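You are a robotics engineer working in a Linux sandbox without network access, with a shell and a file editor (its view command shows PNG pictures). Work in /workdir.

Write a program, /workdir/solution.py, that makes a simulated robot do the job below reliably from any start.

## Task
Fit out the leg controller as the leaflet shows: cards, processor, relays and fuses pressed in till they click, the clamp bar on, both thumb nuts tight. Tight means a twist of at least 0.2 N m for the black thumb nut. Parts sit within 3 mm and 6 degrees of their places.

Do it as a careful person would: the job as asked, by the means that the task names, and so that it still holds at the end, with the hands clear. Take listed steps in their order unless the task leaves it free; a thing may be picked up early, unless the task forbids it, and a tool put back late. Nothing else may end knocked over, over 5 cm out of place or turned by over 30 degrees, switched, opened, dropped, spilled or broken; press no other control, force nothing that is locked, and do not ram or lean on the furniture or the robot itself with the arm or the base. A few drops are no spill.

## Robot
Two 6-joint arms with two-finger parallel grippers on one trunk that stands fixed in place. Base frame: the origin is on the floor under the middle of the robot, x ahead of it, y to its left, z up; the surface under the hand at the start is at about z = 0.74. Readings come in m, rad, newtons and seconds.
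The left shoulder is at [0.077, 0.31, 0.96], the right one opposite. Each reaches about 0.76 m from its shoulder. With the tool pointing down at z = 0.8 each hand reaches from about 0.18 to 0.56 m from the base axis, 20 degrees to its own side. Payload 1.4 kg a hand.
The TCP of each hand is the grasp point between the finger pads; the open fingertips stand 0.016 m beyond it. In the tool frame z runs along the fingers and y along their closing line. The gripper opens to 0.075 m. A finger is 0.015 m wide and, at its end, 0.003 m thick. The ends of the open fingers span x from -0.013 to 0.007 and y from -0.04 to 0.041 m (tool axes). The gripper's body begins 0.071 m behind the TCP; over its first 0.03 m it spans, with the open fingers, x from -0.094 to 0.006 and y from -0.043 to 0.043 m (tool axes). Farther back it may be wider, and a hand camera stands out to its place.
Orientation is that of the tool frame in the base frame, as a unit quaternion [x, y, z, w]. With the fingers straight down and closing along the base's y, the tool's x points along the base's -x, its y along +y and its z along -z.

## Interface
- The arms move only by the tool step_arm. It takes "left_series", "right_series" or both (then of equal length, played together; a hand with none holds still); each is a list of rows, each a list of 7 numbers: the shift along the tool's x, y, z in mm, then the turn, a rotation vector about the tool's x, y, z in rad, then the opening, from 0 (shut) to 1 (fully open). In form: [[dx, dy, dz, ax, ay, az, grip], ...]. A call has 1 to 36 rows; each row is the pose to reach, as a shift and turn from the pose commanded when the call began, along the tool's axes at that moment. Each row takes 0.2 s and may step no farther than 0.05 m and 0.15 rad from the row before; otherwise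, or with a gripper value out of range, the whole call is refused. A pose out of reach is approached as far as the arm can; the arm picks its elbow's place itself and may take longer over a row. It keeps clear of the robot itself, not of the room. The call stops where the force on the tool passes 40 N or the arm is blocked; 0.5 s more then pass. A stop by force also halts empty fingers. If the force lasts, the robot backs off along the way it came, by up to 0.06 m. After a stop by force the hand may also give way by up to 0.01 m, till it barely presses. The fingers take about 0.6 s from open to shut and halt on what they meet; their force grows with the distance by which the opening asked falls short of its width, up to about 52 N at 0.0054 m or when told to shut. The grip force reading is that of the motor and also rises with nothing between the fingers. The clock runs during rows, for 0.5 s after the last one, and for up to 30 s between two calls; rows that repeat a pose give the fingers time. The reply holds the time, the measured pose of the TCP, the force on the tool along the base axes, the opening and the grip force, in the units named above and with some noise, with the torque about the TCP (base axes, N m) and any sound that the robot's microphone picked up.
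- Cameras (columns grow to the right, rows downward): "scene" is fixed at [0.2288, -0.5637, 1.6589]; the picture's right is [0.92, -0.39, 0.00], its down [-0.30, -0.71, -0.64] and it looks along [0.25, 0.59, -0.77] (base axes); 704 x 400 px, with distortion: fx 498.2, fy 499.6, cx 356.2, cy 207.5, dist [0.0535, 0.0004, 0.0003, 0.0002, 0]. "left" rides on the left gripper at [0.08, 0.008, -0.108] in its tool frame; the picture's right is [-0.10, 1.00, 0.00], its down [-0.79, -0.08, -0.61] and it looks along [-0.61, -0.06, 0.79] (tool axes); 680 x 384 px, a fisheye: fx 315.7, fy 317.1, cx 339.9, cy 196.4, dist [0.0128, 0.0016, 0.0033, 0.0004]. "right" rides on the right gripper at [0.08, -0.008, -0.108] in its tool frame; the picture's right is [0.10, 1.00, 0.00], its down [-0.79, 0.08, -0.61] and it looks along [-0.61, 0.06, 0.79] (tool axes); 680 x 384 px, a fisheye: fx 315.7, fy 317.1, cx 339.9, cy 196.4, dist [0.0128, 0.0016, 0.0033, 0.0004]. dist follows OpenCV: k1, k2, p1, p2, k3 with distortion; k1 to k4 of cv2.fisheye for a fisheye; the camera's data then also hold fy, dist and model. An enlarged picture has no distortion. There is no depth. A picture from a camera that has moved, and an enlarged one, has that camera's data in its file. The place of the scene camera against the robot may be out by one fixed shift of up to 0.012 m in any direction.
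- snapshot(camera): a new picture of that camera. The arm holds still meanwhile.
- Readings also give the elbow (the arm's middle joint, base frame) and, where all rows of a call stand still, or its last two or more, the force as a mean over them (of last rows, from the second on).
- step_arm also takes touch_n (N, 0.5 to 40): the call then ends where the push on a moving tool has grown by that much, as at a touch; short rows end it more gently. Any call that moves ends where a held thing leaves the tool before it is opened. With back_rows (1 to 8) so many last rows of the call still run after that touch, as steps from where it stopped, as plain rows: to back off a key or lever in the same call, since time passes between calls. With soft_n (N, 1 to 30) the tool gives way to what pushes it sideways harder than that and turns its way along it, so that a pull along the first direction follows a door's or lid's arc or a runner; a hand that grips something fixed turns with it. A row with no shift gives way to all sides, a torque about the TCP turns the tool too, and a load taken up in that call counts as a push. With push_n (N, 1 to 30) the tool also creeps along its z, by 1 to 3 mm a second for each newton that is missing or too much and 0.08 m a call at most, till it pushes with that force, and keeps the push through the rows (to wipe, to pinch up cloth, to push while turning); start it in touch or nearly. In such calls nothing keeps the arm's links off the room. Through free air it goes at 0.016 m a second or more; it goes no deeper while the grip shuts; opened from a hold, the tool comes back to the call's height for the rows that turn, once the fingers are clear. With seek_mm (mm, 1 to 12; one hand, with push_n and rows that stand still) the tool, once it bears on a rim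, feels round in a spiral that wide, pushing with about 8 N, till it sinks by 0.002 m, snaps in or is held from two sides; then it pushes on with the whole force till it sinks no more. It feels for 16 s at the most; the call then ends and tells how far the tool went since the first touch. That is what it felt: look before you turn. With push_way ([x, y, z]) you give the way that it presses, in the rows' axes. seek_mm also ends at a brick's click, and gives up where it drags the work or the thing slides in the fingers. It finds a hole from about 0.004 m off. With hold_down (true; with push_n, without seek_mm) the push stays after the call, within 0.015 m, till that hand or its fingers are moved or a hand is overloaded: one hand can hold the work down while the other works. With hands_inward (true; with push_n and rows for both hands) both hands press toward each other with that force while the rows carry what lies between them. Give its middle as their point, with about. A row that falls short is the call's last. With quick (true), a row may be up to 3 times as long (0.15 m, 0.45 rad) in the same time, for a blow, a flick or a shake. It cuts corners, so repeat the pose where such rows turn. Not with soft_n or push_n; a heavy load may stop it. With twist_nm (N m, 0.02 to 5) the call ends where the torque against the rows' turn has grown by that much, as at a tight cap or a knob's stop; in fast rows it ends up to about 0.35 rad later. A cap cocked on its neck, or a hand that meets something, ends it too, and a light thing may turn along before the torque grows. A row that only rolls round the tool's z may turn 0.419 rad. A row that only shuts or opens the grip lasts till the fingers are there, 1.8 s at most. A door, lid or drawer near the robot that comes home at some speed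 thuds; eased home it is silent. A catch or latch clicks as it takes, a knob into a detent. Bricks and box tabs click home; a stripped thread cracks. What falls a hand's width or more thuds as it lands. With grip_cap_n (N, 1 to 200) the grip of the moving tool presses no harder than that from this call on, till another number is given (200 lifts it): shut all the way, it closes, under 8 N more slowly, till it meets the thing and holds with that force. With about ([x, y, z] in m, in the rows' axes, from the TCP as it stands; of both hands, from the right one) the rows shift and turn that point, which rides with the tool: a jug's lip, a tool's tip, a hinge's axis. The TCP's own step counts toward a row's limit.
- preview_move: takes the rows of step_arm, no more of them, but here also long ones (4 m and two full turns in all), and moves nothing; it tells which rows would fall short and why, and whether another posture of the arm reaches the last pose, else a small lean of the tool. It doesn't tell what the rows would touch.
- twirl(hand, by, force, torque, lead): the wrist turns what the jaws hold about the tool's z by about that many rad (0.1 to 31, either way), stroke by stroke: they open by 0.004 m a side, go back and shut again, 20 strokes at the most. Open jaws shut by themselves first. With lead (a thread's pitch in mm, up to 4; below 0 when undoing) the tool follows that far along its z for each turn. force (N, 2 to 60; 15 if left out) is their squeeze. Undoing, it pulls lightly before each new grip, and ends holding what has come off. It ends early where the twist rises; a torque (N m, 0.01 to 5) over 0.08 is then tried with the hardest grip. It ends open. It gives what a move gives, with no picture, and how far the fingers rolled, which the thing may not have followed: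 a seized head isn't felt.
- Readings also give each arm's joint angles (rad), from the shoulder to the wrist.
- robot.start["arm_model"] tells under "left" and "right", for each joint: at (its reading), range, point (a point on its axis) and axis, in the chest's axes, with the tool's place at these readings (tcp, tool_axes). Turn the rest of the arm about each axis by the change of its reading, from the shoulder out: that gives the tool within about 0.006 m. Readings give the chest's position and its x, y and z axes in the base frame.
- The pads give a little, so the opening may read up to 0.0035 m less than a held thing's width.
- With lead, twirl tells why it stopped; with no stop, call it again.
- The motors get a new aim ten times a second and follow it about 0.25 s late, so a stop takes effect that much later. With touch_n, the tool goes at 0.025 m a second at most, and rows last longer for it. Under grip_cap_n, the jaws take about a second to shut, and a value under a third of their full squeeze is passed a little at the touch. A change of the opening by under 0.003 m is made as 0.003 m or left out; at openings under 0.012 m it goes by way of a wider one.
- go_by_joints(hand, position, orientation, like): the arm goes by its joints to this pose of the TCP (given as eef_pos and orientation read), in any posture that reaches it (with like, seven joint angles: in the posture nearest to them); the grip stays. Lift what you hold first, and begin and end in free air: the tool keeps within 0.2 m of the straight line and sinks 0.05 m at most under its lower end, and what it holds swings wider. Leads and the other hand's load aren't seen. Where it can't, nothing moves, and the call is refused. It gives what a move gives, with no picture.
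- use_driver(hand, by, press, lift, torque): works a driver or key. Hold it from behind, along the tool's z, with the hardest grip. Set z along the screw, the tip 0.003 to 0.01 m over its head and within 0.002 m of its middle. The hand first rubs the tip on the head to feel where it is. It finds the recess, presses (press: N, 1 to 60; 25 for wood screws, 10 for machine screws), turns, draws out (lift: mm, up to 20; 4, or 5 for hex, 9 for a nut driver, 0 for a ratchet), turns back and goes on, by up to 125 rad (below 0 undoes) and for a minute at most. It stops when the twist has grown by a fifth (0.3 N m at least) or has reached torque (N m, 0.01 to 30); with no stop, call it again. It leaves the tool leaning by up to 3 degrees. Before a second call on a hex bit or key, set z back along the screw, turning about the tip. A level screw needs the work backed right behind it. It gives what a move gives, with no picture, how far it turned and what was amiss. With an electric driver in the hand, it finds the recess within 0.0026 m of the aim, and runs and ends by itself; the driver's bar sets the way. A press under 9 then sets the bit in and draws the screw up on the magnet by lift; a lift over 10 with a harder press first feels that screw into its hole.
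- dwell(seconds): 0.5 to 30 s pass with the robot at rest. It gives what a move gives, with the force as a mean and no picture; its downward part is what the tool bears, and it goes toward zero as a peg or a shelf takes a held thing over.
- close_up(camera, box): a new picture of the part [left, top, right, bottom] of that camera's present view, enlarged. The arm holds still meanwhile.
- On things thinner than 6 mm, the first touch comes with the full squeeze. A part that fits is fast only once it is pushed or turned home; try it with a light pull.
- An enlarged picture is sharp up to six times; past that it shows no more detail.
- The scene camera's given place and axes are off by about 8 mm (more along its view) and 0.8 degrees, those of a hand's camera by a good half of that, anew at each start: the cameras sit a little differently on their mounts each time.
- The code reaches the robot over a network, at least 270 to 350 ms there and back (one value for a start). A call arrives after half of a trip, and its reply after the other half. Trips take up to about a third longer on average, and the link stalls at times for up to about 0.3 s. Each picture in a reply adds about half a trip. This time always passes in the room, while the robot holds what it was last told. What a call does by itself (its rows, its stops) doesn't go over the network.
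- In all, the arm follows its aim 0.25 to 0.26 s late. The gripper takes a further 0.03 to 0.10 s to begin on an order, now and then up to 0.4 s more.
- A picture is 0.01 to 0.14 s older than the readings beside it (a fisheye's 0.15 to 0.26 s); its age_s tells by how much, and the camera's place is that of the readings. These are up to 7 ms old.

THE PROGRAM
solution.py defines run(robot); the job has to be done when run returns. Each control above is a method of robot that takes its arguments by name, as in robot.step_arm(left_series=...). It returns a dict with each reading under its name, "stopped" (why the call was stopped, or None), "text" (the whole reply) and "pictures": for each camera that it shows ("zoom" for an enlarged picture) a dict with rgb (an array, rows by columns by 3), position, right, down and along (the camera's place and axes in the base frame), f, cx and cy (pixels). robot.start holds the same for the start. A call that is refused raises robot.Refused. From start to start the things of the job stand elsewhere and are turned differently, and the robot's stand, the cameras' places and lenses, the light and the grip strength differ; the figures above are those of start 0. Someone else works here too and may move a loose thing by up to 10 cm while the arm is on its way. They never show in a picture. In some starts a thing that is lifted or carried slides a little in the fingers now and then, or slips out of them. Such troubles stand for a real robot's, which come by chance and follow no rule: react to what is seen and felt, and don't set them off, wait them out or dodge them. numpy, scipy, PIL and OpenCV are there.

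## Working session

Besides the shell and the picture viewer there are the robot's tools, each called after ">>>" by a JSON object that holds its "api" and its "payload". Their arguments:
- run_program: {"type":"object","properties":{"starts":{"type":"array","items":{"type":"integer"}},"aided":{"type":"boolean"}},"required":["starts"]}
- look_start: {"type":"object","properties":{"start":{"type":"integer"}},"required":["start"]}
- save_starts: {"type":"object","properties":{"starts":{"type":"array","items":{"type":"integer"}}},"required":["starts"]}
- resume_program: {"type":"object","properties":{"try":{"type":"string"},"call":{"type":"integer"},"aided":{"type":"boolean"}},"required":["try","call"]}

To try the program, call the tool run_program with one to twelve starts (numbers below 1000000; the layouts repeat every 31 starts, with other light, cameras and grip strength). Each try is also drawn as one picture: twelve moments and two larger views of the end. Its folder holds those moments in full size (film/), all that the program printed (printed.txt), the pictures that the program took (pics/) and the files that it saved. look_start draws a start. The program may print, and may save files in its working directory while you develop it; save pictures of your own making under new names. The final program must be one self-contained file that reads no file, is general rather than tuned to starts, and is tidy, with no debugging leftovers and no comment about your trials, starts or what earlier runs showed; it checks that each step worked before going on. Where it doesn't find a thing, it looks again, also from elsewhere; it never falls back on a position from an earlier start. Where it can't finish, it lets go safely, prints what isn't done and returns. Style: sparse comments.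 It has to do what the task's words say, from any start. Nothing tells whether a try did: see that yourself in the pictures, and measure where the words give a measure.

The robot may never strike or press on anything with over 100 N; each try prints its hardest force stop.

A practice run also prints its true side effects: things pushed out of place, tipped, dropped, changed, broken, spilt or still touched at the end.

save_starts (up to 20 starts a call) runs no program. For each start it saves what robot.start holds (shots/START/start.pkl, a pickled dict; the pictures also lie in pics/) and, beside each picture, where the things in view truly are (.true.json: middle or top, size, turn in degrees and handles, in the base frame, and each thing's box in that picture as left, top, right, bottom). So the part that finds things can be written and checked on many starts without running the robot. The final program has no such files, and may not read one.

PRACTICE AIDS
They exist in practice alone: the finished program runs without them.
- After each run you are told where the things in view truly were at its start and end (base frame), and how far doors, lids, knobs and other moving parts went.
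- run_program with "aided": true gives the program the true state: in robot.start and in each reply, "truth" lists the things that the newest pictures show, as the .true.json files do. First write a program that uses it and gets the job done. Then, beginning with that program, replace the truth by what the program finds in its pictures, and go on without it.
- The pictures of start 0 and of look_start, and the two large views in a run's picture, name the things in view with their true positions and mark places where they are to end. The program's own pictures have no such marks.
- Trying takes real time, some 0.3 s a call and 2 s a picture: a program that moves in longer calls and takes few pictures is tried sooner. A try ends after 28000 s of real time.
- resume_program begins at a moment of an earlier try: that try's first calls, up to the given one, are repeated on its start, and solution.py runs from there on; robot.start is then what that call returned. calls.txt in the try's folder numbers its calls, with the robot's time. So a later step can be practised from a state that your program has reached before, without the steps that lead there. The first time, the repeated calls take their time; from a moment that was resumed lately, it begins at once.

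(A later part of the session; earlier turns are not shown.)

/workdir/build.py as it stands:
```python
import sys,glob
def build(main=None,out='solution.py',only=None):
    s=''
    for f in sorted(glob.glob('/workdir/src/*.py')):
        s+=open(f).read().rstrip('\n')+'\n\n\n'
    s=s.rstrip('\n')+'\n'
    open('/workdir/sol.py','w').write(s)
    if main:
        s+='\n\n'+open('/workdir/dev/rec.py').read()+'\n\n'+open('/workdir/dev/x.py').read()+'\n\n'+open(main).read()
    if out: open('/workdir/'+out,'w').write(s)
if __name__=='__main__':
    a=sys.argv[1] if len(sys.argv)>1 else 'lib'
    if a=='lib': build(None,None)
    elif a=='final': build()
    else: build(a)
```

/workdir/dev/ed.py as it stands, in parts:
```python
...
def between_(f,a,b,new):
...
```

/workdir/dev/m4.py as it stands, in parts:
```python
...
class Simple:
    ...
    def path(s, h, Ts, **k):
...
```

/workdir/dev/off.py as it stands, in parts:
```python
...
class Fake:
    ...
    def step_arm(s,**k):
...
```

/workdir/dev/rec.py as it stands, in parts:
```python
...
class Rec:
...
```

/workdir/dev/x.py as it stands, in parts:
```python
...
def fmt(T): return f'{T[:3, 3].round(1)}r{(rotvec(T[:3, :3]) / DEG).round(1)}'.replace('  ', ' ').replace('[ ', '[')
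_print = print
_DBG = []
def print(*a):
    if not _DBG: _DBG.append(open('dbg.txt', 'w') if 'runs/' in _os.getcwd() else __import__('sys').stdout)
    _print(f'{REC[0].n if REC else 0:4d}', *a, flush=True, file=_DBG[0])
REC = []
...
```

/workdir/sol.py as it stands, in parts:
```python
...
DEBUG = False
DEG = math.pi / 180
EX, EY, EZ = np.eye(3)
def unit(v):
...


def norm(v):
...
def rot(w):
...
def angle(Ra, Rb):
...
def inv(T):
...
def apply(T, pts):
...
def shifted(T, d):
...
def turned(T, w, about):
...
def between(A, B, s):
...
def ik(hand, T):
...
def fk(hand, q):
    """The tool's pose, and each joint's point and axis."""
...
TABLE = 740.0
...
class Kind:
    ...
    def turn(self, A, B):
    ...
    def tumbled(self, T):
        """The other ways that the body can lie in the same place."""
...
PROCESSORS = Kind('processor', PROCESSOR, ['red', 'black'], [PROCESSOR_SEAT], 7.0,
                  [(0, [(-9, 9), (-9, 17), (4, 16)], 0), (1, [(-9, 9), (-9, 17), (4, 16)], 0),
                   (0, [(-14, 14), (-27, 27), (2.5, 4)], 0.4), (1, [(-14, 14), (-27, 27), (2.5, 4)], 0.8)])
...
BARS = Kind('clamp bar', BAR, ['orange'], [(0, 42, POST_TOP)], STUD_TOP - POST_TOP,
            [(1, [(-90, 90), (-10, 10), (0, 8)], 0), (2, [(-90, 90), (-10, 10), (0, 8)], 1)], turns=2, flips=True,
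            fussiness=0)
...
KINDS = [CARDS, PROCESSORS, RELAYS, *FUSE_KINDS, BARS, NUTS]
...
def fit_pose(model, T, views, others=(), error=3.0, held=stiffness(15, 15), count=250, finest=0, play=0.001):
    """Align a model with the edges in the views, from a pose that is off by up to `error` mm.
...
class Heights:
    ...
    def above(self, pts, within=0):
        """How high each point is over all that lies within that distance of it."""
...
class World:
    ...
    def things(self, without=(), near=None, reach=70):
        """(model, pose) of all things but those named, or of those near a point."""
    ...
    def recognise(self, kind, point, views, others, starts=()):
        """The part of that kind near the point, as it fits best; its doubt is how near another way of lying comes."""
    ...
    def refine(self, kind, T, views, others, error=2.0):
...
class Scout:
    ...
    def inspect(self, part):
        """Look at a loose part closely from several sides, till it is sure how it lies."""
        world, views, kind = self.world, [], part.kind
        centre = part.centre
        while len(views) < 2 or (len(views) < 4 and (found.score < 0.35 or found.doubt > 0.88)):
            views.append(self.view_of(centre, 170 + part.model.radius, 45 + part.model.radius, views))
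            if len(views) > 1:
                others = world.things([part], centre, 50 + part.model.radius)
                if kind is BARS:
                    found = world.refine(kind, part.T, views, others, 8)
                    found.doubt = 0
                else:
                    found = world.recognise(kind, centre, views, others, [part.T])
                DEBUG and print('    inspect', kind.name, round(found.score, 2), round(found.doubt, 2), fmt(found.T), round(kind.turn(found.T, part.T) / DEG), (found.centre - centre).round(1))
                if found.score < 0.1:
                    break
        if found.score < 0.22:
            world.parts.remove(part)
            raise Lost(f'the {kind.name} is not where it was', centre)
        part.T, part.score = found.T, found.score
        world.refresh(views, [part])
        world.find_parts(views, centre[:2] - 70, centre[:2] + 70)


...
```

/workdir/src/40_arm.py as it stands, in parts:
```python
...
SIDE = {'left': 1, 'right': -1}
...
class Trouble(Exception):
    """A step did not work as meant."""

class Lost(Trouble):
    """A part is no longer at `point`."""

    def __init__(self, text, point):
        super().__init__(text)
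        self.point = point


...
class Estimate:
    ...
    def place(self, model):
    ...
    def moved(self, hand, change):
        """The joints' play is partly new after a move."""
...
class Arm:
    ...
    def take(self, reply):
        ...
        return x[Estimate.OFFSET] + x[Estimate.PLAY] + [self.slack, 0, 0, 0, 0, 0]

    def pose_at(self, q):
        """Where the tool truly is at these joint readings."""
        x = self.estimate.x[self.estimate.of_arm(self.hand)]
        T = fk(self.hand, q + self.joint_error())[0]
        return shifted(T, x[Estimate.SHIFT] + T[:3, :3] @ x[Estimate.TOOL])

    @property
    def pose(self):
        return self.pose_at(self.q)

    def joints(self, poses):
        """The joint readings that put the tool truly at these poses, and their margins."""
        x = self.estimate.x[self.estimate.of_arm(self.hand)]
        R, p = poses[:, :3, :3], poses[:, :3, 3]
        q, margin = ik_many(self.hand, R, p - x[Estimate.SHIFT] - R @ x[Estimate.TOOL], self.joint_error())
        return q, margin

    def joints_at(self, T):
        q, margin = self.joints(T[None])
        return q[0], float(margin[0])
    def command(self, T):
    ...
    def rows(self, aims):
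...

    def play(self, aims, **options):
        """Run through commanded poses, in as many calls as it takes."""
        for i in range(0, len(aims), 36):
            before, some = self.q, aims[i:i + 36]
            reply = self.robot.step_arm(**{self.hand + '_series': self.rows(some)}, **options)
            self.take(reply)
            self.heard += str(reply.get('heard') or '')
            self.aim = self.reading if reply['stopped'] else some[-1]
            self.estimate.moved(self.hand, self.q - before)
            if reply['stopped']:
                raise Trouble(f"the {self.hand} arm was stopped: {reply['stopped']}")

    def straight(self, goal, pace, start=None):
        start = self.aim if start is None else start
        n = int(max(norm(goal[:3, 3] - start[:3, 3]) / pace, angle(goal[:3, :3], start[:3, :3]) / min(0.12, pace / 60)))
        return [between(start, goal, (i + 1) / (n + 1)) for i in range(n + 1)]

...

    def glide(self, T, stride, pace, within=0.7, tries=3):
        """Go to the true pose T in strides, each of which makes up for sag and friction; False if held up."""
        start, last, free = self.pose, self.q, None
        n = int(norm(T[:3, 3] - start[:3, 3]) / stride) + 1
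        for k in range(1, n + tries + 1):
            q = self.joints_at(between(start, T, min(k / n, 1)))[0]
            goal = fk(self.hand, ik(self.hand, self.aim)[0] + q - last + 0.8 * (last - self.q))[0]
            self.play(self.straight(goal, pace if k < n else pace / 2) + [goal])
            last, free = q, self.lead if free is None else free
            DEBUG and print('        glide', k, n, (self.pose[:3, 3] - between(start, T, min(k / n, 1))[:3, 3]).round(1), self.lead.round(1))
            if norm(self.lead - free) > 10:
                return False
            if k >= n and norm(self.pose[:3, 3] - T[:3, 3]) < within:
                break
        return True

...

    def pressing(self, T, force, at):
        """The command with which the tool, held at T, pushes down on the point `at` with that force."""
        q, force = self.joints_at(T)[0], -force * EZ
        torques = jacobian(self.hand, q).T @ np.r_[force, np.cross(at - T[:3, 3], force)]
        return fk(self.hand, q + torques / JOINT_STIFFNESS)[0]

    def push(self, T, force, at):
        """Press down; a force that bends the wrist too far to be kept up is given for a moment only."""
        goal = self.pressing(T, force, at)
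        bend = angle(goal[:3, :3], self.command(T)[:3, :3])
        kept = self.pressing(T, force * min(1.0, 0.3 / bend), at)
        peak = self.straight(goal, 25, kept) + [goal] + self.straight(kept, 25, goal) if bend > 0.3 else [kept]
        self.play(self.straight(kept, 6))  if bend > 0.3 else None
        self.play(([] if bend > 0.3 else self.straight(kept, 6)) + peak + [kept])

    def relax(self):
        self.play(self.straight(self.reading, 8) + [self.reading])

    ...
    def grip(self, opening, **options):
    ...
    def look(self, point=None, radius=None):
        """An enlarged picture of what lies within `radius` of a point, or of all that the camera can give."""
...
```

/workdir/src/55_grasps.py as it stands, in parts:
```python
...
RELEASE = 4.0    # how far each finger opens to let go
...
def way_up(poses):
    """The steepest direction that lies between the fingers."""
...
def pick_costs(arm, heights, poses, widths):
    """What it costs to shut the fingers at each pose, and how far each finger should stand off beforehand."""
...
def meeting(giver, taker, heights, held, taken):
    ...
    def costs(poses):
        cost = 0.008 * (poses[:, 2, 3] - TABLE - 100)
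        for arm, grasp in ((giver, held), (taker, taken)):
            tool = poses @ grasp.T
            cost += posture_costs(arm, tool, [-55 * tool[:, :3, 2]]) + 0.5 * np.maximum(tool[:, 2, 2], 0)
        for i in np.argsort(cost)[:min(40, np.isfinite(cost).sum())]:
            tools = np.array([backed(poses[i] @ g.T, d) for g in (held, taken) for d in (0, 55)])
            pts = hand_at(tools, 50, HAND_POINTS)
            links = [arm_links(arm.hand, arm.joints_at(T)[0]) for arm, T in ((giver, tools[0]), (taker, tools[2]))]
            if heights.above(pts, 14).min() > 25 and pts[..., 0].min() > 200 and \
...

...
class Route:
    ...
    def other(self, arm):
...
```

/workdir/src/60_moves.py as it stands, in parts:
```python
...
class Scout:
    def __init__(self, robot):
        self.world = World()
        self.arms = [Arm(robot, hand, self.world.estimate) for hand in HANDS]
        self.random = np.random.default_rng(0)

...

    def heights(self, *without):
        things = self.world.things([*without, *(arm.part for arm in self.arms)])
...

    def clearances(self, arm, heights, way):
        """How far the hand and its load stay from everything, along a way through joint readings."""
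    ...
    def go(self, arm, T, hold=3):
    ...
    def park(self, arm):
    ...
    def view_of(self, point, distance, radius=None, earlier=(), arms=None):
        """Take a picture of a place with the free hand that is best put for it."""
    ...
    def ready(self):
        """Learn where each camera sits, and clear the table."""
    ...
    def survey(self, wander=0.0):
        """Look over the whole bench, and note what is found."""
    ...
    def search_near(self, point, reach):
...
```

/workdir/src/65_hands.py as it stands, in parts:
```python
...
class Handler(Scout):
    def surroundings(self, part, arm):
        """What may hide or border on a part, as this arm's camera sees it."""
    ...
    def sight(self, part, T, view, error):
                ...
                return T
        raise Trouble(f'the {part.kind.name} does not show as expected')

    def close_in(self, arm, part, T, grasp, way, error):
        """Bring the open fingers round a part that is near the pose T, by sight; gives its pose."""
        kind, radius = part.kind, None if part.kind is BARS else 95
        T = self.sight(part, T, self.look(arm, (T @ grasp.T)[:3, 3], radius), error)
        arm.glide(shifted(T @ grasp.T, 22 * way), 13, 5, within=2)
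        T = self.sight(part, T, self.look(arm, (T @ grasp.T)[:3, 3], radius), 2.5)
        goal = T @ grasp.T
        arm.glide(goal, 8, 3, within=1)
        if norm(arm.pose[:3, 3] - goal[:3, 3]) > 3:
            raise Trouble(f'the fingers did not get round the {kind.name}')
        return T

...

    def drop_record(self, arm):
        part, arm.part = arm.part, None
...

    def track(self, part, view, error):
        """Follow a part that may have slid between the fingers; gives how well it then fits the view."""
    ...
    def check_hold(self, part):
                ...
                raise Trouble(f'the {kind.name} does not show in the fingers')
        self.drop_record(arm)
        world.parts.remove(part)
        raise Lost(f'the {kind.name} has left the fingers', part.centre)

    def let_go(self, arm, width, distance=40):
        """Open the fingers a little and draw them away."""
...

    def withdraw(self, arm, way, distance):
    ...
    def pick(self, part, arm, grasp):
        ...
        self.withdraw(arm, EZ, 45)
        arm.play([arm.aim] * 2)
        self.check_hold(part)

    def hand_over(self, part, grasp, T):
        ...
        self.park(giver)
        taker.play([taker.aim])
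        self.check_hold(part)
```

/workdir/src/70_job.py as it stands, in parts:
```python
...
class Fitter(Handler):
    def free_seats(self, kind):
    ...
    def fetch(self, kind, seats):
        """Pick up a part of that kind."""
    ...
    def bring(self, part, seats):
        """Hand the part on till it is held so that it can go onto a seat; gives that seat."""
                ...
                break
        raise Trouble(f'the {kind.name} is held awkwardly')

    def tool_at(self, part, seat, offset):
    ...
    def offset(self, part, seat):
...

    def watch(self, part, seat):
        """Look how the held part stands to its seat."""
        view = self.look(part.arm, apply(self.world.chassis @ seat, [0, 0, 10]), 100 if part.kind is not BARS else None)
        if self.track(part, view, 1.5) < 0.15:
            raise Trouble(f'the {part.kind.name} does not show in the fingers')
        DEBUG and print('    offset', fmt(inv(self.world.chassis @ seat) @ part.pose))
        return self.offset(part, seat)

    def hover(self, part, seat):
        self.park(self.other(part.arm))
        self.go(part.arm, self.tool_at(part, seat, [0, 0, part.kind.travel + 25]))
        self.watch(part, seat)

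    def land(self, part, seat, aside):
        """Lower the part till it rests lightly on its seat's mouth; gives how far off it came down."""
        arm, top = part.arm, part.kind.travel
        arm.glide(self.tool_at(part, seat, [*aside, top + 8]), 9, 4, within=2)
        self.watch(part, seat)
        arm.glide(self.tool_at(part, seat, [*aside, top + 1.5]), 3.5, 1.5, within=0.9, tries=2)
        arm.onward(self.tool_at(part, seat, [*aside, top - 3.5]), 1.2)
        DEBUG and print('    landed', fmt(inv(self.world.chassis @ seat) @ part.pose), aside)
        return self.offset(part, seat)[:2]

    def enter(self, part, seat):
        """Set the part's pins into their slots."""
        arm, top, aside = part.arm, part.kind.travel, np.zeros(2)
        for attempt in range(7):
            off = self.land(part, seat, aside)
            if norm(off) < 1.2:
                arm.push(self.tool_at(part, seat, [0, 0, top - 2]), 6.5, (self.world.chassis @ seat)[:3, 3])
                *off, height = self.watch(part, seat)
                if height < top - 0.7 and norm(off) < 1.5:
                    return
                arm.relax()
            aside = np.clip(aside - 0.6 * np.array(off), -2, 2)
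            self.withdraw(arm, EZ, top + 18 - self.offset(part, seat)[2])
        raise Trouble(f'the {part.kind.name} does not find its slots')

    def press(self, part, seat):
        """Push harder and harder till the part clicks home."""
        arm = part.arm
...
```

```bash
cd /workdir; cp -r src old/src_b; cat > tmp/e1.py <<'EOF'
import sys; sys.path.insert(0,'/workdir')
from dev.ed import *
between_('40_arm.py','    def play(self, aims, **options):','    def straight(',
'''    def after(self, reply, aim):
        """Take in the reply to a move; gives why it was stopped, if it was."""
        before = self.q
        self.take(reply)
        self.heard += str(reply.get('heard') or '')
        self.aim = self.reading if reply['stopped'] else aim
        self.estimate.moved(self.hand, self.q - before)
        DEBUG and (reply['stopped'] or reply.get('heard')) and print('      !', reply['stopped'], reply.get('heard'))
        return reply['stopped']

    def send(self, aims, **options):
        return self.after(self.robot.step_arm(**{self.hand + '_series': self.rows(aims)}, **options), aims[-1])

    def play(self, aims, **options):
        """Run through commanded poses, in as many calls as it takes."""
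        for i in range(0, len(aims), 36):
            stopped = self.send(aims[i:i + 36], **options)
            if stopped:
                raise Trouble(f'the {self.hand} arm was {stopped}')

''')
between_('40_arm.py','    def glide(','    def pressing(',
'''    def glide(self, T, stride, pace, within=1.0, tries=2):
        """Go to the true pose T in strides, each of which makes up for sag and friction; False if held up."""
        start, last, free = self.pose, self.q, None
        n = int(norm(T[:3, 3] - start[:3, 3]) / stride) + 1
        for k in range(1, n + tries + 1):
            q = self.joints_at(between(start, T, min(k / n, 1)))[0]
            goal = fk(self.hand, ik(self.hand, self.aim)[0] + q - last + 0.75 * (last - self.q))[0]
            self.play(self.straight(goal, pace if k < n else pace / 2) + [goal])
            last, free = q, self.lead if free is None else free
            DEBUG > 1 and print('        glide', k, n, (self.pose[:3, 3] - between(start, T, min(k / n, 1))[:3, 3]).round(1), self.lead.round(1))
            if norm(self.lead - free) > 10:
                return False
            if k >= n and norm(self.pose[:3, 3] - T[:3, 3]) < within:
                break
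        return True

    def feel(self, force, width):
        """Bear down and feel round for a hole."""
        down = [float(c) for c in -self.aim[2, :3]]
        self.send([self.aim] * 2, push_n=force, seek_mm=width, push_way=down)

''')
between_('40_arm.py','    def push(','    def relax(',
'''    def push(self, T, force, at):
        """Press down; a force that bends the wrist too far to be kept up is given for a moment only."""
        goal = self.pressing(T, force, at)
        bend = angle(goal[:3, :3], self.command(T)[:3, :3])
        kept = self.pressing(T, force * min(1.0, 0.3 / bend), at)
        jab = (self.straight(goal, 25, kept) + [goal] + self.straight(kept, 25, goal)) * (bend > 0.3)
        self.play(self.straight(kept, 6) + jab + [kept] * 2)

''')
sub('55_grasps.py','''            if heights.above(pts, 14).min() > 25 and pts[..., 0].min() > 200 and \\''','''            if heights.above(pts, 14).min() > 35 and pts[..., 0].min() > 200 and \\''')
sub('55_grasps.py','''cost = 0.008 * (poses[:, 2, 3] - TABLE - 100)''','''cost = 0.008 * np.abs(poses[:, 2, 3] - TABLE - 115)''')
sub('65_hands.py','''        raise Trouble(f'the {part.kind.name} does not show as expected')
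''','''        if part.arm:
            raise Trouble(f'the {part.kind.name} does not show as expected')
        self.lose(part, 'is not where it was')
''')
sub('65_hands.py','''within=2)
        T = self.sight''','''within=2.5, tries=1)
        T = self.sight''')
sub('65_hands.py','arm.glide(goal, 8, 3, within=1)','arm.glide(goal, 8, 3, within=1.2)')
sub('65_hands.py','> 3:\n            raise Trouble(f\'the fingers did not','> 3.5:\n            raise Trouble(f\'the fingers did not')
between_('65_hands.py','    def drop_record(','    def let_go(',
'''    def track(self, part, view, fresh=False):
        """Follow a part that may have slid between the fingers; gives how well it then fits the view."""
        model, tool, others = part.model, part.arm.pose, self.surroundings(part, part.arm)
        x, y, z = tool[:3, :3].T
        error = 2.5 if fresh else 1.5
        along = np.outer(y, y)
        across = np.eye(3) - along
        held = np.linalg.inv(np.block([[(0.6 * DEG) ** 2 * across + (3 * error * DEG) ** 2 * along, 0 * along],
                                       [0 * along, error ** 2 * across + 0.4 ** 2 * along]]))

        def fitted(T, reach):
            fit = fit_pose(model, T, [view], others, reach, held)
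            return self.world.score(part.kind, fit, others), fit.T

        score, T = fitted(part.pose, 2.5)
        if score < 0.35:
            starts = [shifted(turned(part.pose, y * a * DEG, tool[:3, 3] + 8 * z), d)
                      for a in (0, -18, 18) for d in (0, -7 * x, 7 * x, -7 * z, 7 * z)]
            slid = max((fitted(start, 5) for start in starts), key=lambda found: found[0])
            if slid[0] > max(1.3 * score + 0.06, 0.3):
                score, T = slid
        shown = np.cross(apply(T, model.centre) - part.centre, unit(part.centre - view.T[:3, 3]))
        DEBUG and print('    hold', round(score, 2), fmt(inv(part.pose) @ T), round(part.arm.gap, 1), round(norm(shown), 1))
        if score > 0.15 and (fresh or norm(shown) > 0.6 or part.kind.turn(T, part.pose) > 2 * DEG):
            part.held = inv(tool) @ T
        return score

    def check_hold(self, part, fresh=False):
        """See, in free air, whether and how the part sits in the fingers."""
        arm, kind = part.arm, part.kind
        if arm.empty:
            self.lose(part, 'has left the fingers')
        view = self.look(arm, arm.pose[:3, 3], 70 if kind is not BARS else None)
        score = self.track(part, view, fresh)
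        as_thick = part.width - 3.6 < arm.gap < part.width + 1
        if kind is not BARS and (score < 0.3 or not as_thick):
            found = self.world.recognise(kind, part.centre, [view], self.surroundings(part, arm), [part.pose])
            held = inv(arm.pose) @ found.T
            if found.score > max(1.3 * score + 0.08, 0.42 if as_thick else 0.25) and \\
                    (kind.round or np.abs(held[1, :3]).max() > 0.98):
                DEBUG and print('    rehold', round(found.score, 2), fmt(inv(part.pose) @ found.T))
                part.held, score = held, found.score
        if not as_thick:
            part.width = arm.gap + 1
            if score < 0.25:
                raise Awkward(f'the {kind.name} sits askew in the fingers')

''')
sub('65_hands.py','''        self.drop_record(arm)
        arm.grip(width''','''        self.release(arm)
        arm.grip(width''')
sub('65_hands.py','''        arm.play([arm.aim] * 2)
        self.check_hold(part)
''','''        arm.play([arm.aim] * 2)
        self.check_hold(part, fresh=True)
''')
sub('65_hands.py','''        taker.play([taker.aim])
        self.check_hold(part)
''','''        taker.play([taker.aim])
        self.check_hold(part, fresh=True)

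    def set_down(self, part):
        """Lay a held part on a clear spot of the table."""
        arm, kind, heights = part.arm, part.kind, self.heights()
        wire = kind.model.wire(4.0)
        spots = np.array(list(itertools.product(range(340, 620, 20), range(-440, 441, 20), [TABLE + 1])), float)
        lying = []
        for T in kind.tumbled(np.eye(4)):
            pts = apply(T, wire)
            foot = pts[pts[:, 2] < pts[:, 2].min() + 1.2]
            if np.ptp(foot[:, :2], axis=0).min() > 0.4 * np.ptp(pts[:, 2]):
                lying.append(shifted(T, -apply(T, kind.body) * [1, 1, 0] - pts[:, 2].min() * EZ))
        lying = np.array([pose(rot(EZ * k * math.pi / 6)) @ T for T in lying for k in range(12)])
        for room in (60, 30, 10):
            ring = np.array([(r * math.cos(a), r * math.sin(a), 0) for a in np.arange(24) * math.pi / 12
                             for r in np.linspace(0, kind.model.radius + room, 8)])
            clear = spots[heights.above(spots[:, None] + ring, 8).min(1) > 0]
            clear = clear[np.argsort(np.linalg.norm(clear - [440, SIDE[arm.hand] * 120, TABLE], axis=1))[:60:3]]
            poses = np.array([shifted(T, spot) for spot in clear for T in lying]).reshape(-1, 4, 4) @ inv(part.held)
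            cost = pick_costs(arm, heights, poses, np.full(len(poses), part.width))[0] if len(poses) else [np.inf]
            if np.isfinite(min(cost)):
                goal = poses[np.argmin(cost)]
                self.park(self.other(arm))
                self.go(arm, shifted(goal, 45 * EZ))
                arm.glide(shifted(goal, -EZ), 12, 4, within=1.5)
                self.let_go(arm, part.width)
                return
        raise Trouble(f'there is no place to lay the {kind.name}')
''')
sub('40_arm.py','''class Lost(Trouble):''','''class Awkward(Trouble):
    """A part cannot be fitted as it is held."""


class Lost(Trouble):''')
sub('40_arm.py','''    @property
    def lead(self):''','''    @property
    def empty(self):
        return self.gap < 2.5

    @property
    def lead(self):''')
sub('60_moves.py','''    def heights(self, *without):''','''    def release(self, arm):
        part, arm.part = arm.part, None
        if part:
            part.T, part.arm = part.pose, None

    def lose(self, part, how):
        if part.arm:
            self.release(part.arm)
        self.world.parts.remove(part)
        raise Lost(f'the {part.kind.name} {how}', part.centre)

    def heights(self, *without):''')
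sub('60_moves.py','''            world.parts.remove(part)
            raise Lost(f'the {kind.name} is not where it was', centre)
''','''            self.lose(part, 'is not where it was')
''')
between_('70_job.py','    def watch(',None,
'''    def watch(self, part, seat):
        """Look how the held part stands to its seat."""
        if part.arm.empty:
            self.lose(part, 'has left the fingers')
        view = self.look(part.arm, apply(self.world.chassis @ seat, [0, 0, 10]), 100 if part.kind is not BARS else None)
        self.track(part, view)
        DEBUG and print('    offset', fmt(inv(self.world.chassis @ seat) @ part.pose))
        return self.offset(part, seat)

    def hover(self, part, seat):
        self.park(self.other(part.arm))
        self.go(part.arm, self.tool_at(part, seat, [0, 0, part.kind.travel + 25]))
        self.watch(part, seat)

    def land(self, part, seat, aside):
        """Lower the part to just over its seat's mouth."""
        arm, top = part.arm, part.kind.travel
        arm.glide(self.tool_at(part, seat, [*aside, top + 10]), 9, 4, within=2.5, tries=1)
        self.watch(part, seat)
        arm.glide(self.tool_at(part, seat, [*aside, top + 2]), 4.5, 2, within=1.5)
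        DEBUG and print('    landed', fmt(inv(self.world.chassis @ seat) @ part.pose), aside)

    def enter(self, part, seat):
        """Set the part's pins into their slots."""
        arm, top, aside = part.arm, part.kind.travel, np.zeros(2)
        for _ in range(4):
            self.land(part, seat, aside)
            arm.feel(10, 3 if part.kind is PROCESSORS else 4)
            *off, height = self.watch(part, seat)
            if 'snap' in arm.heard or (height < top - 1.2 and norm(off) < 2.5):
                return
            aside = self.random.uniform(-1, 1, 2) - np.clip(0.25 * np.array(off), -1, 1)
            self.withdraw(arm, EZ, top + 18 - height)
        raise Awkward(f'the {part.kind.name} does not find its slots')

    def press(self, part, seat):
        """Push harder and harder till the part clicks home."""
        arm = part.arm
        for force in (12, 15, 18, 21, 25, 30):
            if 'snap' in arm.heard:
                break
            try:
                arm.push(self.tool_at(part, seat, [0, 0, 1]), force, (self.world.chassis @ seat)[:3, 3])
            except Trouble:
                if arm.empty:
                    break
            DEBUG and print('    press', force, fmt(inv(self.world.chassis @ seat) @ part.pose), arm.force, round(angle(arm.aim[:3, :3], arm.reading[:3, :3]), 2))

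    def plug_in(self, part, seat):
        arm = part.arm
        self.hover(part, seat)
        arm.heard = ''
        self.enter(part, seat)
        self.press(part, seat)
        self.let_go(arm, part.width)
        arm.play([arm.aim] * 2)
        self.confirm(part, seat, arm, 'snap' in arm.heard)

    def confirm(self, part, seat, arm, clicked):
        """See that a part that has been let go sits in its place."""
        views = [self.look(arm, part.centre, 100)]
        while True:
            others = self.world.things([part], part.centre, 90 + part.model.radius)
            found = self.world.refine(part.kind, self.world.chassis @ seat, views, others, 4)
            off = (inv(self.world.chassis @ seat) @ found.T)[:3, 3]
            DEBUG and print('  seated', round(found.score, 2), fmt(inv(self.world.chassis @ seat) @ found.T))
            if found.score > 0.25 and norm(off) < 2.5 and (clicked or len(views) > 2 and off[2] < 1):
                part.seat = seat
                return
            if len(views) > 2:
                break
            views.append(self.view_of(part.centre, 170 + part.model.radius, 100, views))
        if clicked:
            part.seat = seat
        else:
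            raise Trouble(f'the {part.kind.name} is not home')

    def fit(self, kind):
        seats = self.free_seats(kind)
        part = next((arm.part for arm in self.arms if arm.part), None) or self.fetch(kind, seats)
        seat = self.bring(part, seats)
        self.plug_in(part, seat)

    def regain(self, trouble):
        """Bring the hands into free air and find out how things stand."""
        for arm in self.arms:
            arm.relax()
            if not arm.part and arm.opening < 1:
                arm.grip(arm.gap + 2 * RELEASE)
            if self.clearances(arm, self.heights(), [arm.q, arm.q])[0].min() < 12:
                self.withdraw(arm, EZ if arm.part else way_up(arm.pose), 40)
                arm.play([arm.aim] * 2)
        if isinstance(trouble, Lost):
            self.search_near(trouble.point, 110)
        for part in [arm.part for arm in self.arms if arm.part]:
            if isinstance(trouble, Awkward):
                self.set_down(part)
            else:
                self.check_hold(part)

    def persist(self, action, *args):
        """Do a step, and try again after whatever goes wrong."""
        trouble = None
        for _ in range(12):
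            try:
                if trouble:
                    self.regain(trouble)
                return action(*args)
            except (Trouble, self.robot.Refused) as error:
                DEBUG and print('TROUBLE', type(error).__name__, error)
                trouble = error
        raise trouble
''')
sub('70_job.py',"raise Trouble(f'the {kind.name} is held awkwardly')","raise Awkward(f'the {kind.name} is held awkwardly')")
sub('60_moves.py','''        self.world = World()
''','''        self.robot, self.world = robot, World()
''')
EOF
python3 tmp/e1.py
cat > dev/j4.py <<'EOF'
def run(robot):
    robot = Rec(robot); REC.append(robot); t0 = _time.time()
    F = robot.F = Fitter(robot); F.ready(); F.survey()
    try:
        for kind in KINDS[:-2]:
            for _ in kind.seats:
                F.persist(F.fit, kind)
                print('time', round(_time.time() - t0), round(_time.process_time()))
    except Exception:
        print(traceback.format_exc()[-900:])
EOF
cat > dev/b1.py <<'EOF'
def run(robot):
    robot = Rec(robot); REC.append(robot); t0 = _time.time()
    F = robot.F = Fitter(robot); F.ready(); F.survey()
    try:
        seats = F.free_seats(BARS); part = F.persist(F.fetch, BARS, seats); seat = F.bring(part, seats); arm = part.arm
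        F.hover(part, seat)
        print('lean', math.acos(-arm.pose[2, 2]) / DEG, fmt(inv(part.held)), fmt(seat))
        F.land(part, seat, np.zeros(2)); F.watch(part, seat)
        arm.feel(10, 4)
        F.watch(part, seat)
    except Exception:
        print(traceback.format_exc()[-900:])
EOF
python3 build.py dev/b1.py
```

```text
(no output)
```

>>> {"api": "run_program", "payload": {"starts": [0,9,14,20], "aided": true}}

```text
start 0: the program ran to its end; ended at 96 s after 38 calls; force stops 0; side effects: none; picture: runs/025_start0/film.png
truly, at the start (base frame, m): leg controller chassis middle [0.47, 0.054, 0.785], turned 34.0 degrees; orange clamp bar middle [0.538, 0.33, 0.763], turned -90.0 degrees; purple motor card middle [0.472, 0.412, 0.775], turned -90.0 degrees; purple motor card middle [0.472, 0.356, 0.775], turned -90.0 degrees; purple motor card middle [0.503, 0.297, 0.765], turned 102.0 degrees; purple motor card middle [0.433, 0.219, 0.756], turned 62.0 degrees; yellow blade fuse middle [0.637, -0.267, 0.756], turned 0.0 degrees; green blade fuse middle [0.447, -0.171, 0.755], turned 55.0 degrees; orange blade fuse middle [0.599, -0.318, 0.755], turned 21.0 degrees; red blade fuse middle [0.508, -0.223, 0.755], turned 148.0 degrees; blue power relay middle [0.409, -0.282, 0.751], turned 71.0 degrees; blue power relay middle [0.43, -0.372, 0.751], turned -57.0 degrees; red processor module middle [0.556, -0.156, 0.764], turned -90.0 degrees; black thumb nut middle [0.646, 0.341, 0.747], turned -87.0 degrees; black thumb nut middle [0.582, 0.403, 0.758], turned 71.0 degrees; motor card board middle [0.53, 0.33, 0.753], turned -90.0 degrees
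truly, at the end (base frame, m): leg controller chassis middle [0.47, 0.054, 0.785], turned 34.0 degrees; orange clamp bar middle [0.538, 0.33, 0.763], turned -90.0 degrees; purple motor card middle [0.472, 0.412, 0.775], turned -90.0 degrees; purple motor card middle [0.472, 0.356, 0.775], turned -90.0 degrees; purple motor card middle [0.503, 0.297, 0.765], turned 102.0 degrees; purple motor card middle [0.433, 0.219, 0.756], turned 62.0 degrees; yellow blade fuse middle [0.637, -0.267, 0.756], turned 0.0 degrees; green blade fuse middle [0.447, -0.171, 0.755], turned 55.0 degrees; orange blade fuse middle [0.599, -0.318, 0.755], turned 21.0 degrees; red blade fuse middle [0.508, -0.223, 0.755], turned 148.0 degrees; blue power relay middle [0.409, -0.282, 0.751], turned 71.0 degrees; blue power relay middle [0.43, -0.372, 0.751], turned -57.0 degrees; red processor module middle [0.556, -0.156, 0.764], turned -90.0 degrees; black thumb nut middle [0.646, 0.341, 0.747], turned -87.0 degrees; black thumb nut middle [0.582, 0.403, 0.758], turned 71.0 degrees; motor card board middle [0.53, 0.33, 0.753], turned -90.0 degrees

start 9: the program ran to its end; ended at 96 s after 38 calls; force stops 0; side effects: none; picture: runs/025_start9/film.png
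truly, at the start (base frame, m): leg controller chassis middle [0.52, 0.05, 0.785], turned -90.0 degrees; orange clamp bar middle [0.554, 0.328, 0.763], turned -89.0 degrees; purple motor card middle [0.487, 0.409, 0.775], turned -89.0 degrees; purple motor card middle [0.488, 0.353, 0.775], turned -89.0 degrees; purple motor card middle [0.489, 0.297, 0.775], turned -89.0 degrees; purple motor card middle [0.49, 0.241, 0.775], turned -89.0 degrees; yellow blade fuse middle [0.451, -0.292, 0.755], turned -77.0 degrees; green blade fuse middle [0.483, -0.093, 0.75], turned 93.0 degrees; orange blade fuse middle [0.48, -0.379, 0.744], turned -85.0 degrees; red blade fuse middle [0.462, -0.232, 0.755], turned -27.0 degrees; blue power relay middle [0.507, -0.312, 0.762], turned 175.0 degrees; blue power relay middle [0.561, -0.369, 0.755], turned -102.0 degrees; red processor module middle [0.533, -0.202, 0.765], turned -170.0 degrees; black thumb nut middle [0.601, 0.418, 0.758], turned -11.0 degrees; black thumb nut middle [0.595, 0.32, 0.758], turned -176.0 degrees; motor card board middle [0.546, 0.328, 0.753], turned -89.0 degrees
truly, at the end (base frame, m): leg controller chassis middle [0.52, 0.05, 0.785], turned -90.0 degrees; orange clamp bar middle [0.554, 0.328, 0.763], turned -89.0 degrees; purple motor card middle [0.487, 0.409, 0.775], turned -89.0 degrees; purple motor card middle [0.488, 0.353, 0.775], turned -89.0 degrees; purple motor card middle [0.489, 0.297, 0.775], turned -89.0 degrees; purple motor card middle [0.49, 0.241, 0.775], turned -89.0 degrees; yellow blade fuse middle [0.451, -0.292, 0.755], turned -77.0 degrees; green blade fuse middle [0.483, -0.093, 0.75], turned 93.0 degrees; orange blade fuse middle [0.48, -0.379, 0.744], turned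 -85.0 degrees; red blade fuse middle [0.462, -0.232, 0.755], turned -27.0 degrees; blue power relay middle [0.507, -0.312, 0.762], turned 175.0 degrees; blue power relay middle [0.561, -0.369, 0.755], turned -102.0 degrees; red processor module middle [0.533, -0.202, 0.765], turned -170.0 degrees; black thumb nut middle [0.601, 0.418, 0.758], turned -11.0 degrees; black thumb nut middle [0.595, 0.32, 0.758], turned -176.0 degrees; motor card board middle [0.546, 0.328, 0.753], turned -89.0 degrees

start 14: the program ran to its end; ended at 109 s after 42 calls; force stops 0; side effects: none; picture: runs/025_start14/film.png
truly, at the start (base frame, m): leg controller chassis middle [0.518, 0.067, 0.785], turned -1.0 degrees; orange clamp bar middle [0.545, 0.345, 0.763], turned -79.0 degrees; purple motor card middle [0.465, 0.413, 0.775], turned -79.0 degrees; purple motor card middle [0.476, 0.358, 0.775], turned -79.0 degrees; purple motor card middle [0.46, 0.321, 0.763], turned -79.0 degrees; purple motor card middle [0.503, 0.214, 0.756], turned 174.0 degrees; yellow blade fuse middle [0.518, -0.28, 0.755], turned 28.0 degrees; green blade fuse middle [0.48, -0.065, 0.744], turned -105.0 degrees; orange blade fuse middle [0.745, -0.345, 0.744], turned -167.0 degrees; red blade fuse middle [0.484, -0.179, 0.755], turned -8.0 degrees; blue power relay middle [0.573, -0.206, 0.762], turned 150.0 degrees; blue power relay middle [0.401, -0.209, 0.754], turned 170.0 degrees; red processor module middle [0.522, -0.097, 0.76], turned 23.0 degrees; black thumb nut middle [0.45, 0.448, 0.758], turned -66.0 degrees; black thumb nut middle [0.63, 0.226, 0.751], turned 162.0 degrees; motor card board middle [0.537, 0.344, 0.753], turned -79.0 degrees
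truly, at the end (base frame, m): leg controller chassis middle [0.518, 0.067, 0.785], turned -1.0 degrees; orange clamp bar middle [0.545, 0.345, 0.763], turned -79.0 degrees; purple motor card middle [0.465, 0.413, 0.775], turned -79.0 degrees; purple motor card middle [0.476, 0.358, 0.775], turned -79.0 degrees; purple motor card middle [0.46, 0.321, 0.763], turned -79.0 degrees; purple motor card middle [0.503, 0.214, 0.756], turned 174.0 degrees; yellow blade fuse middle [0.518, -0.28, 0.755], turned 28.0 degrees; green blade fuse middle [0.48, -0.065, 0.744], turned -105.0 degrees; orange blade fuse middle [0.745, -0.345, 0.744], turned -167.0 degrees; red blade fuse middle [0.484, -0.179, 0.755], turned -8.0 degrees; blue power relay middle [0.573, -0.206, 0.762], turned 150.0 degrees; blue power relay middle [0.401, -0.209, 0.754], turned 170.0 degrees; red processor module middle [0.522, -0.097, 0.76], turned 23.0 degrees; black thumb nut middle [0.45, 0.448, 0.758], turned -66.0 degrees; black thumb nut middle [0.63, 0.226, 0.751], turned 162.0 degrees; motor card board middle [0.537, 0.344, 0.753], turned -79.0 degrees

start 20: the program ran to its end; ended at 103 s after 41 calls; force stops 0; side effects: none; picture: runs/025_start20/film.png
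truly, at the start (base frame, m): leg controller chassis middle [0.507, -0.076, 0.785], turned 170.0 degrees; orange clamp bar middle [0.551, 0.228, 0.763], turned -80.0 degrees; purple motor card middle [0.472, 0.297, 0.775], turned -80.0 degrees; purple motor card middle [0.482, 0.242, 0.775], turned -80.0 degrees; purple motor card middle [0.503, 0.211, 0.774], turned -49.0 degrees; purple motor card middle [0.5, 0.132, 0.775], turned -80.0 degrees; yellow blade fuse middle [0.563, -0.204, 0.755], turned 123.0 degrees; green blade fuse middle [0.513, -0.322, 0.755], turned 8.0 degrees; orange blade fuse middle [0.394, -0.236, 0.744], turned -177.0 degrees; red blade fuse middle [0.445, -0.266, 0.755], turned 84.0 degrees; blue power relay middle [0.437, -0.452, 0.762], turned -115.0 degrees; blue power relay middle [0.609, -0.472, 0.751], turned 10.0 degrees; red processor module middle [0.544, -0.249, 0.764], turned -88.0 degrees; black thumb nut middle [0.602, 0.277, 0.758], turned -27.0 degrees; black thumb nut middle [0.626, 0.119, 0.758], turned 171.0 degrees; fuse and relay board middle [0.522, -0.322, 0.753], turned -88.0 degrees
truly, at the end (base frame, m): leg controller chassis middle [0.507, -0.076, 0.785], turned 170.0 degrees; orange clamp bar middle [0.551, 0.228, 0.763], turned -80.0 degrees; purple motor card middle [0.472, 0.297, 0.775], turned -80.0 degrees; purple motor card middle [0.482, 0.242, 0.775], turned -80.0 degrees; purple motor card middle [0.503, 0.211, 0.774], turned -49.0 degrees; purple motor card middle [0.5, 0.132, 0.775], turned -80.0 degrees; yellow blade fuse middle [0.563, -0.204, 0.755], turned 123.0 degrees; green blade fuse middle [0.513, -0.322, 0.755], turned 8.0 degrees; orange blade fuse middle [0.394, -0.236, 0.744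], turned -177.0 degrees; red blade fuse middle [0.445, -0.266, 0.755], turned 84.0 degrees; blue power relay middle [0.437, -0.452, 0.762], turned -115.0 degrees; blue power relay middle [0.609, -0.472, 0.751], turned 10.0 degrees; red processor module middle [0.544, -0.249, 0.764], turned -88.0 degrees; black thumb nut middle [0.602, 0.277, 0.758], turned -27.0 degrees; black thumb nut middle [0.626, 0.119, 0.758], turned 171.0 degrees; motor card board middle [0.543, 0.227, 0.753], turned -80.0 degrees
```

```bash
cd /workdir; for s in 0 14; do grep -v -e holder -e cand runs/025_start$s/dbg.txt | cut -c1-170 | tail -22; done
```

```text
  37     inspect clamp bar 0.76 0 [536.3 332.2 760.6]r[-2.1 -2. 89.9] 1 [-0.1 -0.2 -1.4]
  37   plan clamp bar 0.0 ('left', '[-0. 0. 14.]r[0. 180.  0.]', np.float64(20.0), '[535.7 332.2 774.6]r[-125.9 126.1  -2.9]')
  38 .arm
                                       ~~~~~~~~~^^^^^^^^^^^^^^^^^^^^^^
  File "solution.py", line 2406, in persist
    return action(*args)
  File "solution.py", line 2270, in fetch
    self.pick(part, arm, grasp)
    ~~~~~~~~~^^^^^^^^^^^^^^^^^^
  File "solution.py", line 2185, in pick
    part.T = self.close_in(arm, part, part.T, grasp, way, 4)
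             ~~~~~~~~~~~~~^^^^^^^^^^^^^^^^^^^^^^^^^^^^^^^^^^
  File "solution.py", line 2096, in close_in
    T = self.sight(part, T, self.look(arm, (T @ grasp.T)[:3, 3], radius), error)
                            ~~~~~~~~~^^^^^^^^^^^^^^^^^^^^^^^^^^^^^^^^^^^
  File "solution.py", line 1991, in look
    view = arm.look(point, radius)
  File "solution.py", line 1195, in look
    half = int(np.clip(316 * math.atan2(radius, norm(v)), 57, 190))
                             ~~~~~~~~~~^^^^^^^^^^^^^^^^^
TypeError: must be real number, not NoneType

  40     inspect clamp bar 0.75 0 [538.1 346.7 760.9]r[2.  -1.5 -79. ] 2 [ 0.4  0.  -2.4]
  40   plan clamp bar 0.3 ('left', '[36.5 0.  9.9]r[178.5  0. -23.5]', np.float64(20.0), '[544.7 310.8 770.7]r[-129.9 106.5  15. ]')
  42 .arm
                                       ~~~~~~~~~^^^^^^^^^^^^^^^^^^^^^^
  File "solution.py", line 2406, in persist
    return action(*args)
  File "solution.py", line 2270, in fetch
    self.pick(part, arm, grasp)
    ~~~~~~~~~^^^^^^^^^^^^^^^^^^
  File "solution.py", line 2185, in pick
    part.T = self.close_in(arm, part, part.T, grasp, way, 4)
             ~~~~~~~~~~~~~^^^^^^^^^^^^^^^^^^^^^^^^^^^^^^^^^^
  File "solution.py", line 2096, in close_in
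    T = self.sight(part, T, self.look(arm, (T @ grasp.T)[:3, 3], radius), error)
                            ~~~~~~~~~^^^^^^^^^^^^^^^^^^^^^^^^^^^^^^^^^^^
  File "solution.py", line 1991, in look
    view = arm.look(point, radius)
  File "solution.py", line 1195, in look
    half = int(np.clip(316 * math.atan2(radius, norm(v)), 57, 190))
                             ~~~~~~~~~~^^^^^^^^^^^^^^^^^
TypeError: must be real number, not NoneType
```

```bash
cd /workdir; cat > tmp/e1.py <<'EOF'
import sys; sys.path.insert(0,'/workdir')
from dev.ed import *
sub('65_hands.py',"kind, radius = part.kind, None if part.kind is BARS else 95","kind, radius = part.kind, 75 + part.model.radius")
sub('65_hands.py',"70 if kind is not BARS else None","50 + part.model.radius")
sub('70_job.py',"100 if part.kind is not BARS else None","80 + part.model.radius")
EOF
python3 tmp/e1.py; python3 build.py dev/b1.py
```

```text
(no output)
```

>>> {"api": "run_program", "payload": {"starts": [0,14], "aided": true}}

```text
start 0: the program ran to its end; ended at 143 s after 59 calls; force stops 0; side effects: ctl bar is still touched; picture: runs/026_start0/film.png
truly, at the start (base frame, m): leg controller chassis middle [0.47, 0.054, 0.785], turned 34.0 degrees; orange clamp bar middle [0.538, 0.33, 0.763], turned -90.0 degrees; purple motor card middle [0.472, 0.412, 0.775], turned -90.0 degrees; purple motor card middle [0.472, 0.356, 0.775], turned -90.0 degrees; purple motor card middle [0.503, 0.297, 0.765], turned 102.0 degrees; purple motor card middle [0.433, 0.219, 0.756], turned 62.0 degrees; yellow blade fuse middle [0.637, -0.267, 0.756], turned 0.0 degrees; green blade fuse middle [0.447, -0.171, 0.755], turned 55.0 degrees; orange blade fuse middle [0.599, -0.318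, 0.755], turned 21.0 degrees; red blade fuse middle [0.508, -0.223, 0.755], turned 148.0 degrees; blue power relay middle [0.409, -0.282, 0.751], turned 71.0 degrees; blue power relay middle [0.43, -0.372, 0.751], turned -57.0 degrees; red processor module middle [0.556, -0.156, 0.764], turned -90.0 degrees; black thumb nut middle [0.646, 0.341, 0.747], turned -87.0 degrees; black thumb nut middle [0.582, 0.403, 0.758], turned 71.0 degrees; motor card board middle [0.53, 0.33, 0.753], turned -90.0 degrees
truly, at the end (base frame, m): leg controller chassis middle [0.47, 0.054, 0.785], turned 34.0 degrees; orange clamp bar middle [0.45, 0.089, 0.834], turned -146.0 degrees; purple motor card middle [0.472, 0.412, 0.775], turned -90.0 degrees; purple motor card middle [0.472, 0.356, 0.775], turned -90.0 degrees; purple motor card middle [0.507, 0.3, 0.763], turned 171.0 degrees; purple motor card middle [0.433, 0.219, 0.756], turned 62.0 degrees; yellow blade fuse middle [0.637, -0.267, 0.756], turned 0.0 degrees; green blade fuse middle [0.447, -0.171, 0.755], turned 55.0 degrees; orange blade fuse middle [0.599, -0.318, 0.755], turned 21.0 degrees; red blade fuse middle [0.508, -0.223, 0.755], turned 148.0 degrees; blue power relay middle [0.409, -0.282, 0.751], turned 71.0 degrees; blue power relay middle [0.43, -0.372, 0.751], turned -57.0 degrees; red processor module middle [0.556, -0.156, 0.764], turned -90.0 degrees; black thumb nut middle [0.582, 0.403, 0.758], turned 71.0 degrees; motor card board middle [0.53, 0.33, 0.753], turned -90.0 degrees; fuse and relay board middle [0.53, -0.228, 0.753], turned -90.0 degrees

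start 14: the program ran to its end; ended at 157 s after 65 calls; force stops 0; side effects: ctl bar is still touched; picture: runs/026_start14/film.png
truly, at the start (base frame, m): leg controller chassis middle [0.518, 0.067, 0.785], turned -1.0 degrees; orange clamp bar middle [0.545, 0.345, 0.763], turned -79.0 degrees; purple motor card middle [0.465, 0.413, 0.775], turned -79.0 degrees; purple motor card middle [0.476, 0.358, 0.775], turned -79.0 degrees; purple motor card middle [0.46, 0.321, 0.763], turned -79.0 degrees; purple motor card middle [0.503, 0.214, 0.756], turned 174.0 degrees; yellow blade fuse middle [0.518, -0.28, 0.755], turned 28.0 degrees; green blade fuse middle [0.48, -0.065, 0.744], turned -105.0 degrees; orange blade fuse middle [0.745, -0.345, 0.744], turned -167.0 degrees; red blade fuse middle [0.484, -0.179, 0.755], turned -8.0 degrees; blue power relay middle [0.573, -0.206, 0.762], turned 150.0 degrees; blue power relay middle [0.401, -0.209, 0.754], turned 170.0 degrees; red processor module middle [0.522, -0.097, 0.76], turned 23.0 degrees; black thumb nut middle [0.45, 0.448, 0.758], turned -66.0 degrees; black thumb nut middle [0.63, 0.226, 0.751], turned 162.0 degrees; motor card board middle [0.537, 0.344, 0.753], turned -79.0 degrees
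truly, at the end (base frame, m): leg controller chassis middle [0.518, 0.066, 0.785], turned -1.0 degrees; orange clamp bar middle [0.519, 0.108, 0.814], turned 0.0 degrees; purple motor card middle [0.465, 0.413, 0.775], turned -79.0 degrees; purple motor card middle [0.476, 0.358, 0.775], turned -79.0 degrees; purple motor card middle [0.46, 0.321, 0.763], turned -79.0 degrees; purple motor card middle [0.503, 0.214, 0.756], turned 174.0 degrees; yellow blade fuse middle [0.518, -0.28, 0.755], turned 28.0 degrees; green blade fuse middle [0.48, -0.065, 0.744], turned -105.0 degrees; orange blade fuse middle [0.745, -0.345, 0.744], turned -167.0 degrees; red blade fuse middle [0.484, -0.179, 0.755], turned -8.0 degrees; blue power relay middle [0.573, -0.206, 0.762], turned 150.0 degrees; blue power relay middle [0.401, -0.209, 0.754], turned 170.0 degrees; red processor module middle [0.522, -0.097, 0.76], turned 23.0 degrees; black thumb nut middle [0.45, 0.448, 0.758], turned -66.0 degrees; black thumb nut middle [0.63, 0.226, 0.751], turned 162.0 degrees; motor card board middle [0.537, 0.344, 0.753], turned -79.0 degrees
```

```bash
cd /workdir; export OMP_NUM_THREADS=1 OPENBLAS_NUM_THREADS=1; for s in 0 14; do grep -v -e holder -e cand runs/026_start$s/dbg.txt | cut -c1-190 | tail -22; tail -4 runs/026_start$s/calls.txt; done; python3 -m dev.hv 026_start0:59 026_start14:65 026_start0:57 026_start14:63
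```

```text
  37     inspect clamp bar 0.77 0 [536.8 332. 760.6]r[-1.9 -2.1 89.8] 0 [-0.  -0.4 -1.6]
  37   plan clamp bar 0.0 ('left', '[-0. 0. 14.]r[0. 180.  0.]', np.float64(20.0), '[536.2 331.9 774.6]r[-125.8 126.1  -2.7]')
  37       way [ 3. -2.]
  39     sight 0.78 306 0.98 4129 [ 0.2 -2.7  0. ] 2.1
  42     sight 0.81 308 0.99 4095 [-0.2  0.1  0.3] 0.7
  46     shut 18.9 20.0
  49     hold 0.81 [-0.  0.1 -0.8]r[-0.  0.2 -0.1] 18.9 0.5
  49   bring left 0.0 0.0 False
  49       way [ 7.  9. -3.]
  51     hold 0.8 [-0.  0.  0.1]r[0. 0.1 0. ] 18.9 0.1
  51     offset [1.5 -1.7 44. ]r[-0.3 -0.1 0. ]
  51 lean 0.4353495682571152 [-0.7 -0.1 13.5]r[-0.2 179.8  0. ] [0. 42. 71.2]r[0. 0. 0.]
  54     hold 0.76 [-0. -0.  0.1]r[0. 0.1 0. ] 18.9 0.0
  54     offset [0.4 0.1 29. ]r[-0.3 -0.1 -0. ]
  56     landed [0.3 0. 21.4]r[0.2 0.1 0. ] [0. 0.]
  57     hold 0.76 [-0. -0.  0.1]r[0. 0.1 0. ] 18.9 0.0
  57     offset [0.8 -0.7 21. ]r[-0.  0.1 0. ]
  59     hold 0.76 [0. -0.  0.3]r[0. -0.7 0.1] 18.9 0.2
  59     offset [0.8 -1.9 20.5]r[-1.8 0.9 -0.2]
56 123.5 s step_arm
57 124.0 s close_up
58 142.1 s step_arm
59 142.4 s close_up
  40     inspect clamp bar 0.73 0 [537.6 347.2 761. ]r[-1.5 -2.2 101.1] 2 [ 0.5 -0.1 -2.1]
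  40   plan clamp bar 0.3 ('left', '[36.5 0.  9.9]r[178.5  0. -23.5]', np.float64(20.0), '[530.2 382.9 771. ]r[106.3 128.5 -11.2]')
  42     sight 0.72 312 0.97 4029 [-0.2  1.3  0.2] 0.5
  45     sight 0.77 354 0.96 4095 [ 0.1 -0.2 -0.7] 1.9
  51     shut 18.9 20.0
  54     hold 0.77 [0. -0.2 0.1]r[0.1 0.3 0.2] 18.9 0.2
  54   bring left 0.1 0.1 False
  54       way [18. -3.]
  56     hold 0.71 [0.3 -0.  0.3]r[0.1 -0.1 0. ] 18.9 0.1
  56     offset [4.2 -1.6 40.9]r[-0.2 -0.7 -0.1]
  56 lean 13.835779719822744 [37.9 0.1 9.5]r[178.4 -0.3 -22.8] [0. 42. 71.2]r[0.  0. 180.]
  60     hold 0.73 [0.3 -0.  0.3]r[-0.1 -0.1 0. ] 18.9 0.1
  60     offset [1.2 -0.4 24.8]r[-0.1 -0.1 -0.1]
  62     landed [-0.8 0.3 21.3]r[0.1 0.3 0.2] [0. 0.]
  63     hold 0.74 [0.3 -0.  0.3]r[-0. -0.1 0. ] 18.9 0.1
  63     offset [-0.4 0.5 21.3]r[0.2 0.3 0.2]
  65     hold 0.69 [0.3 -0.  0. ]r[0.1 -1.8 -0. ] 18.9 0.1
  65     offset [-0.2 0.1 1.2]r[-1.2 1.7 0.1]
62 137.0 s step_arm
63 137.3 s close_up
64 156.6 s step_arm
65 156.9 s close_up
```

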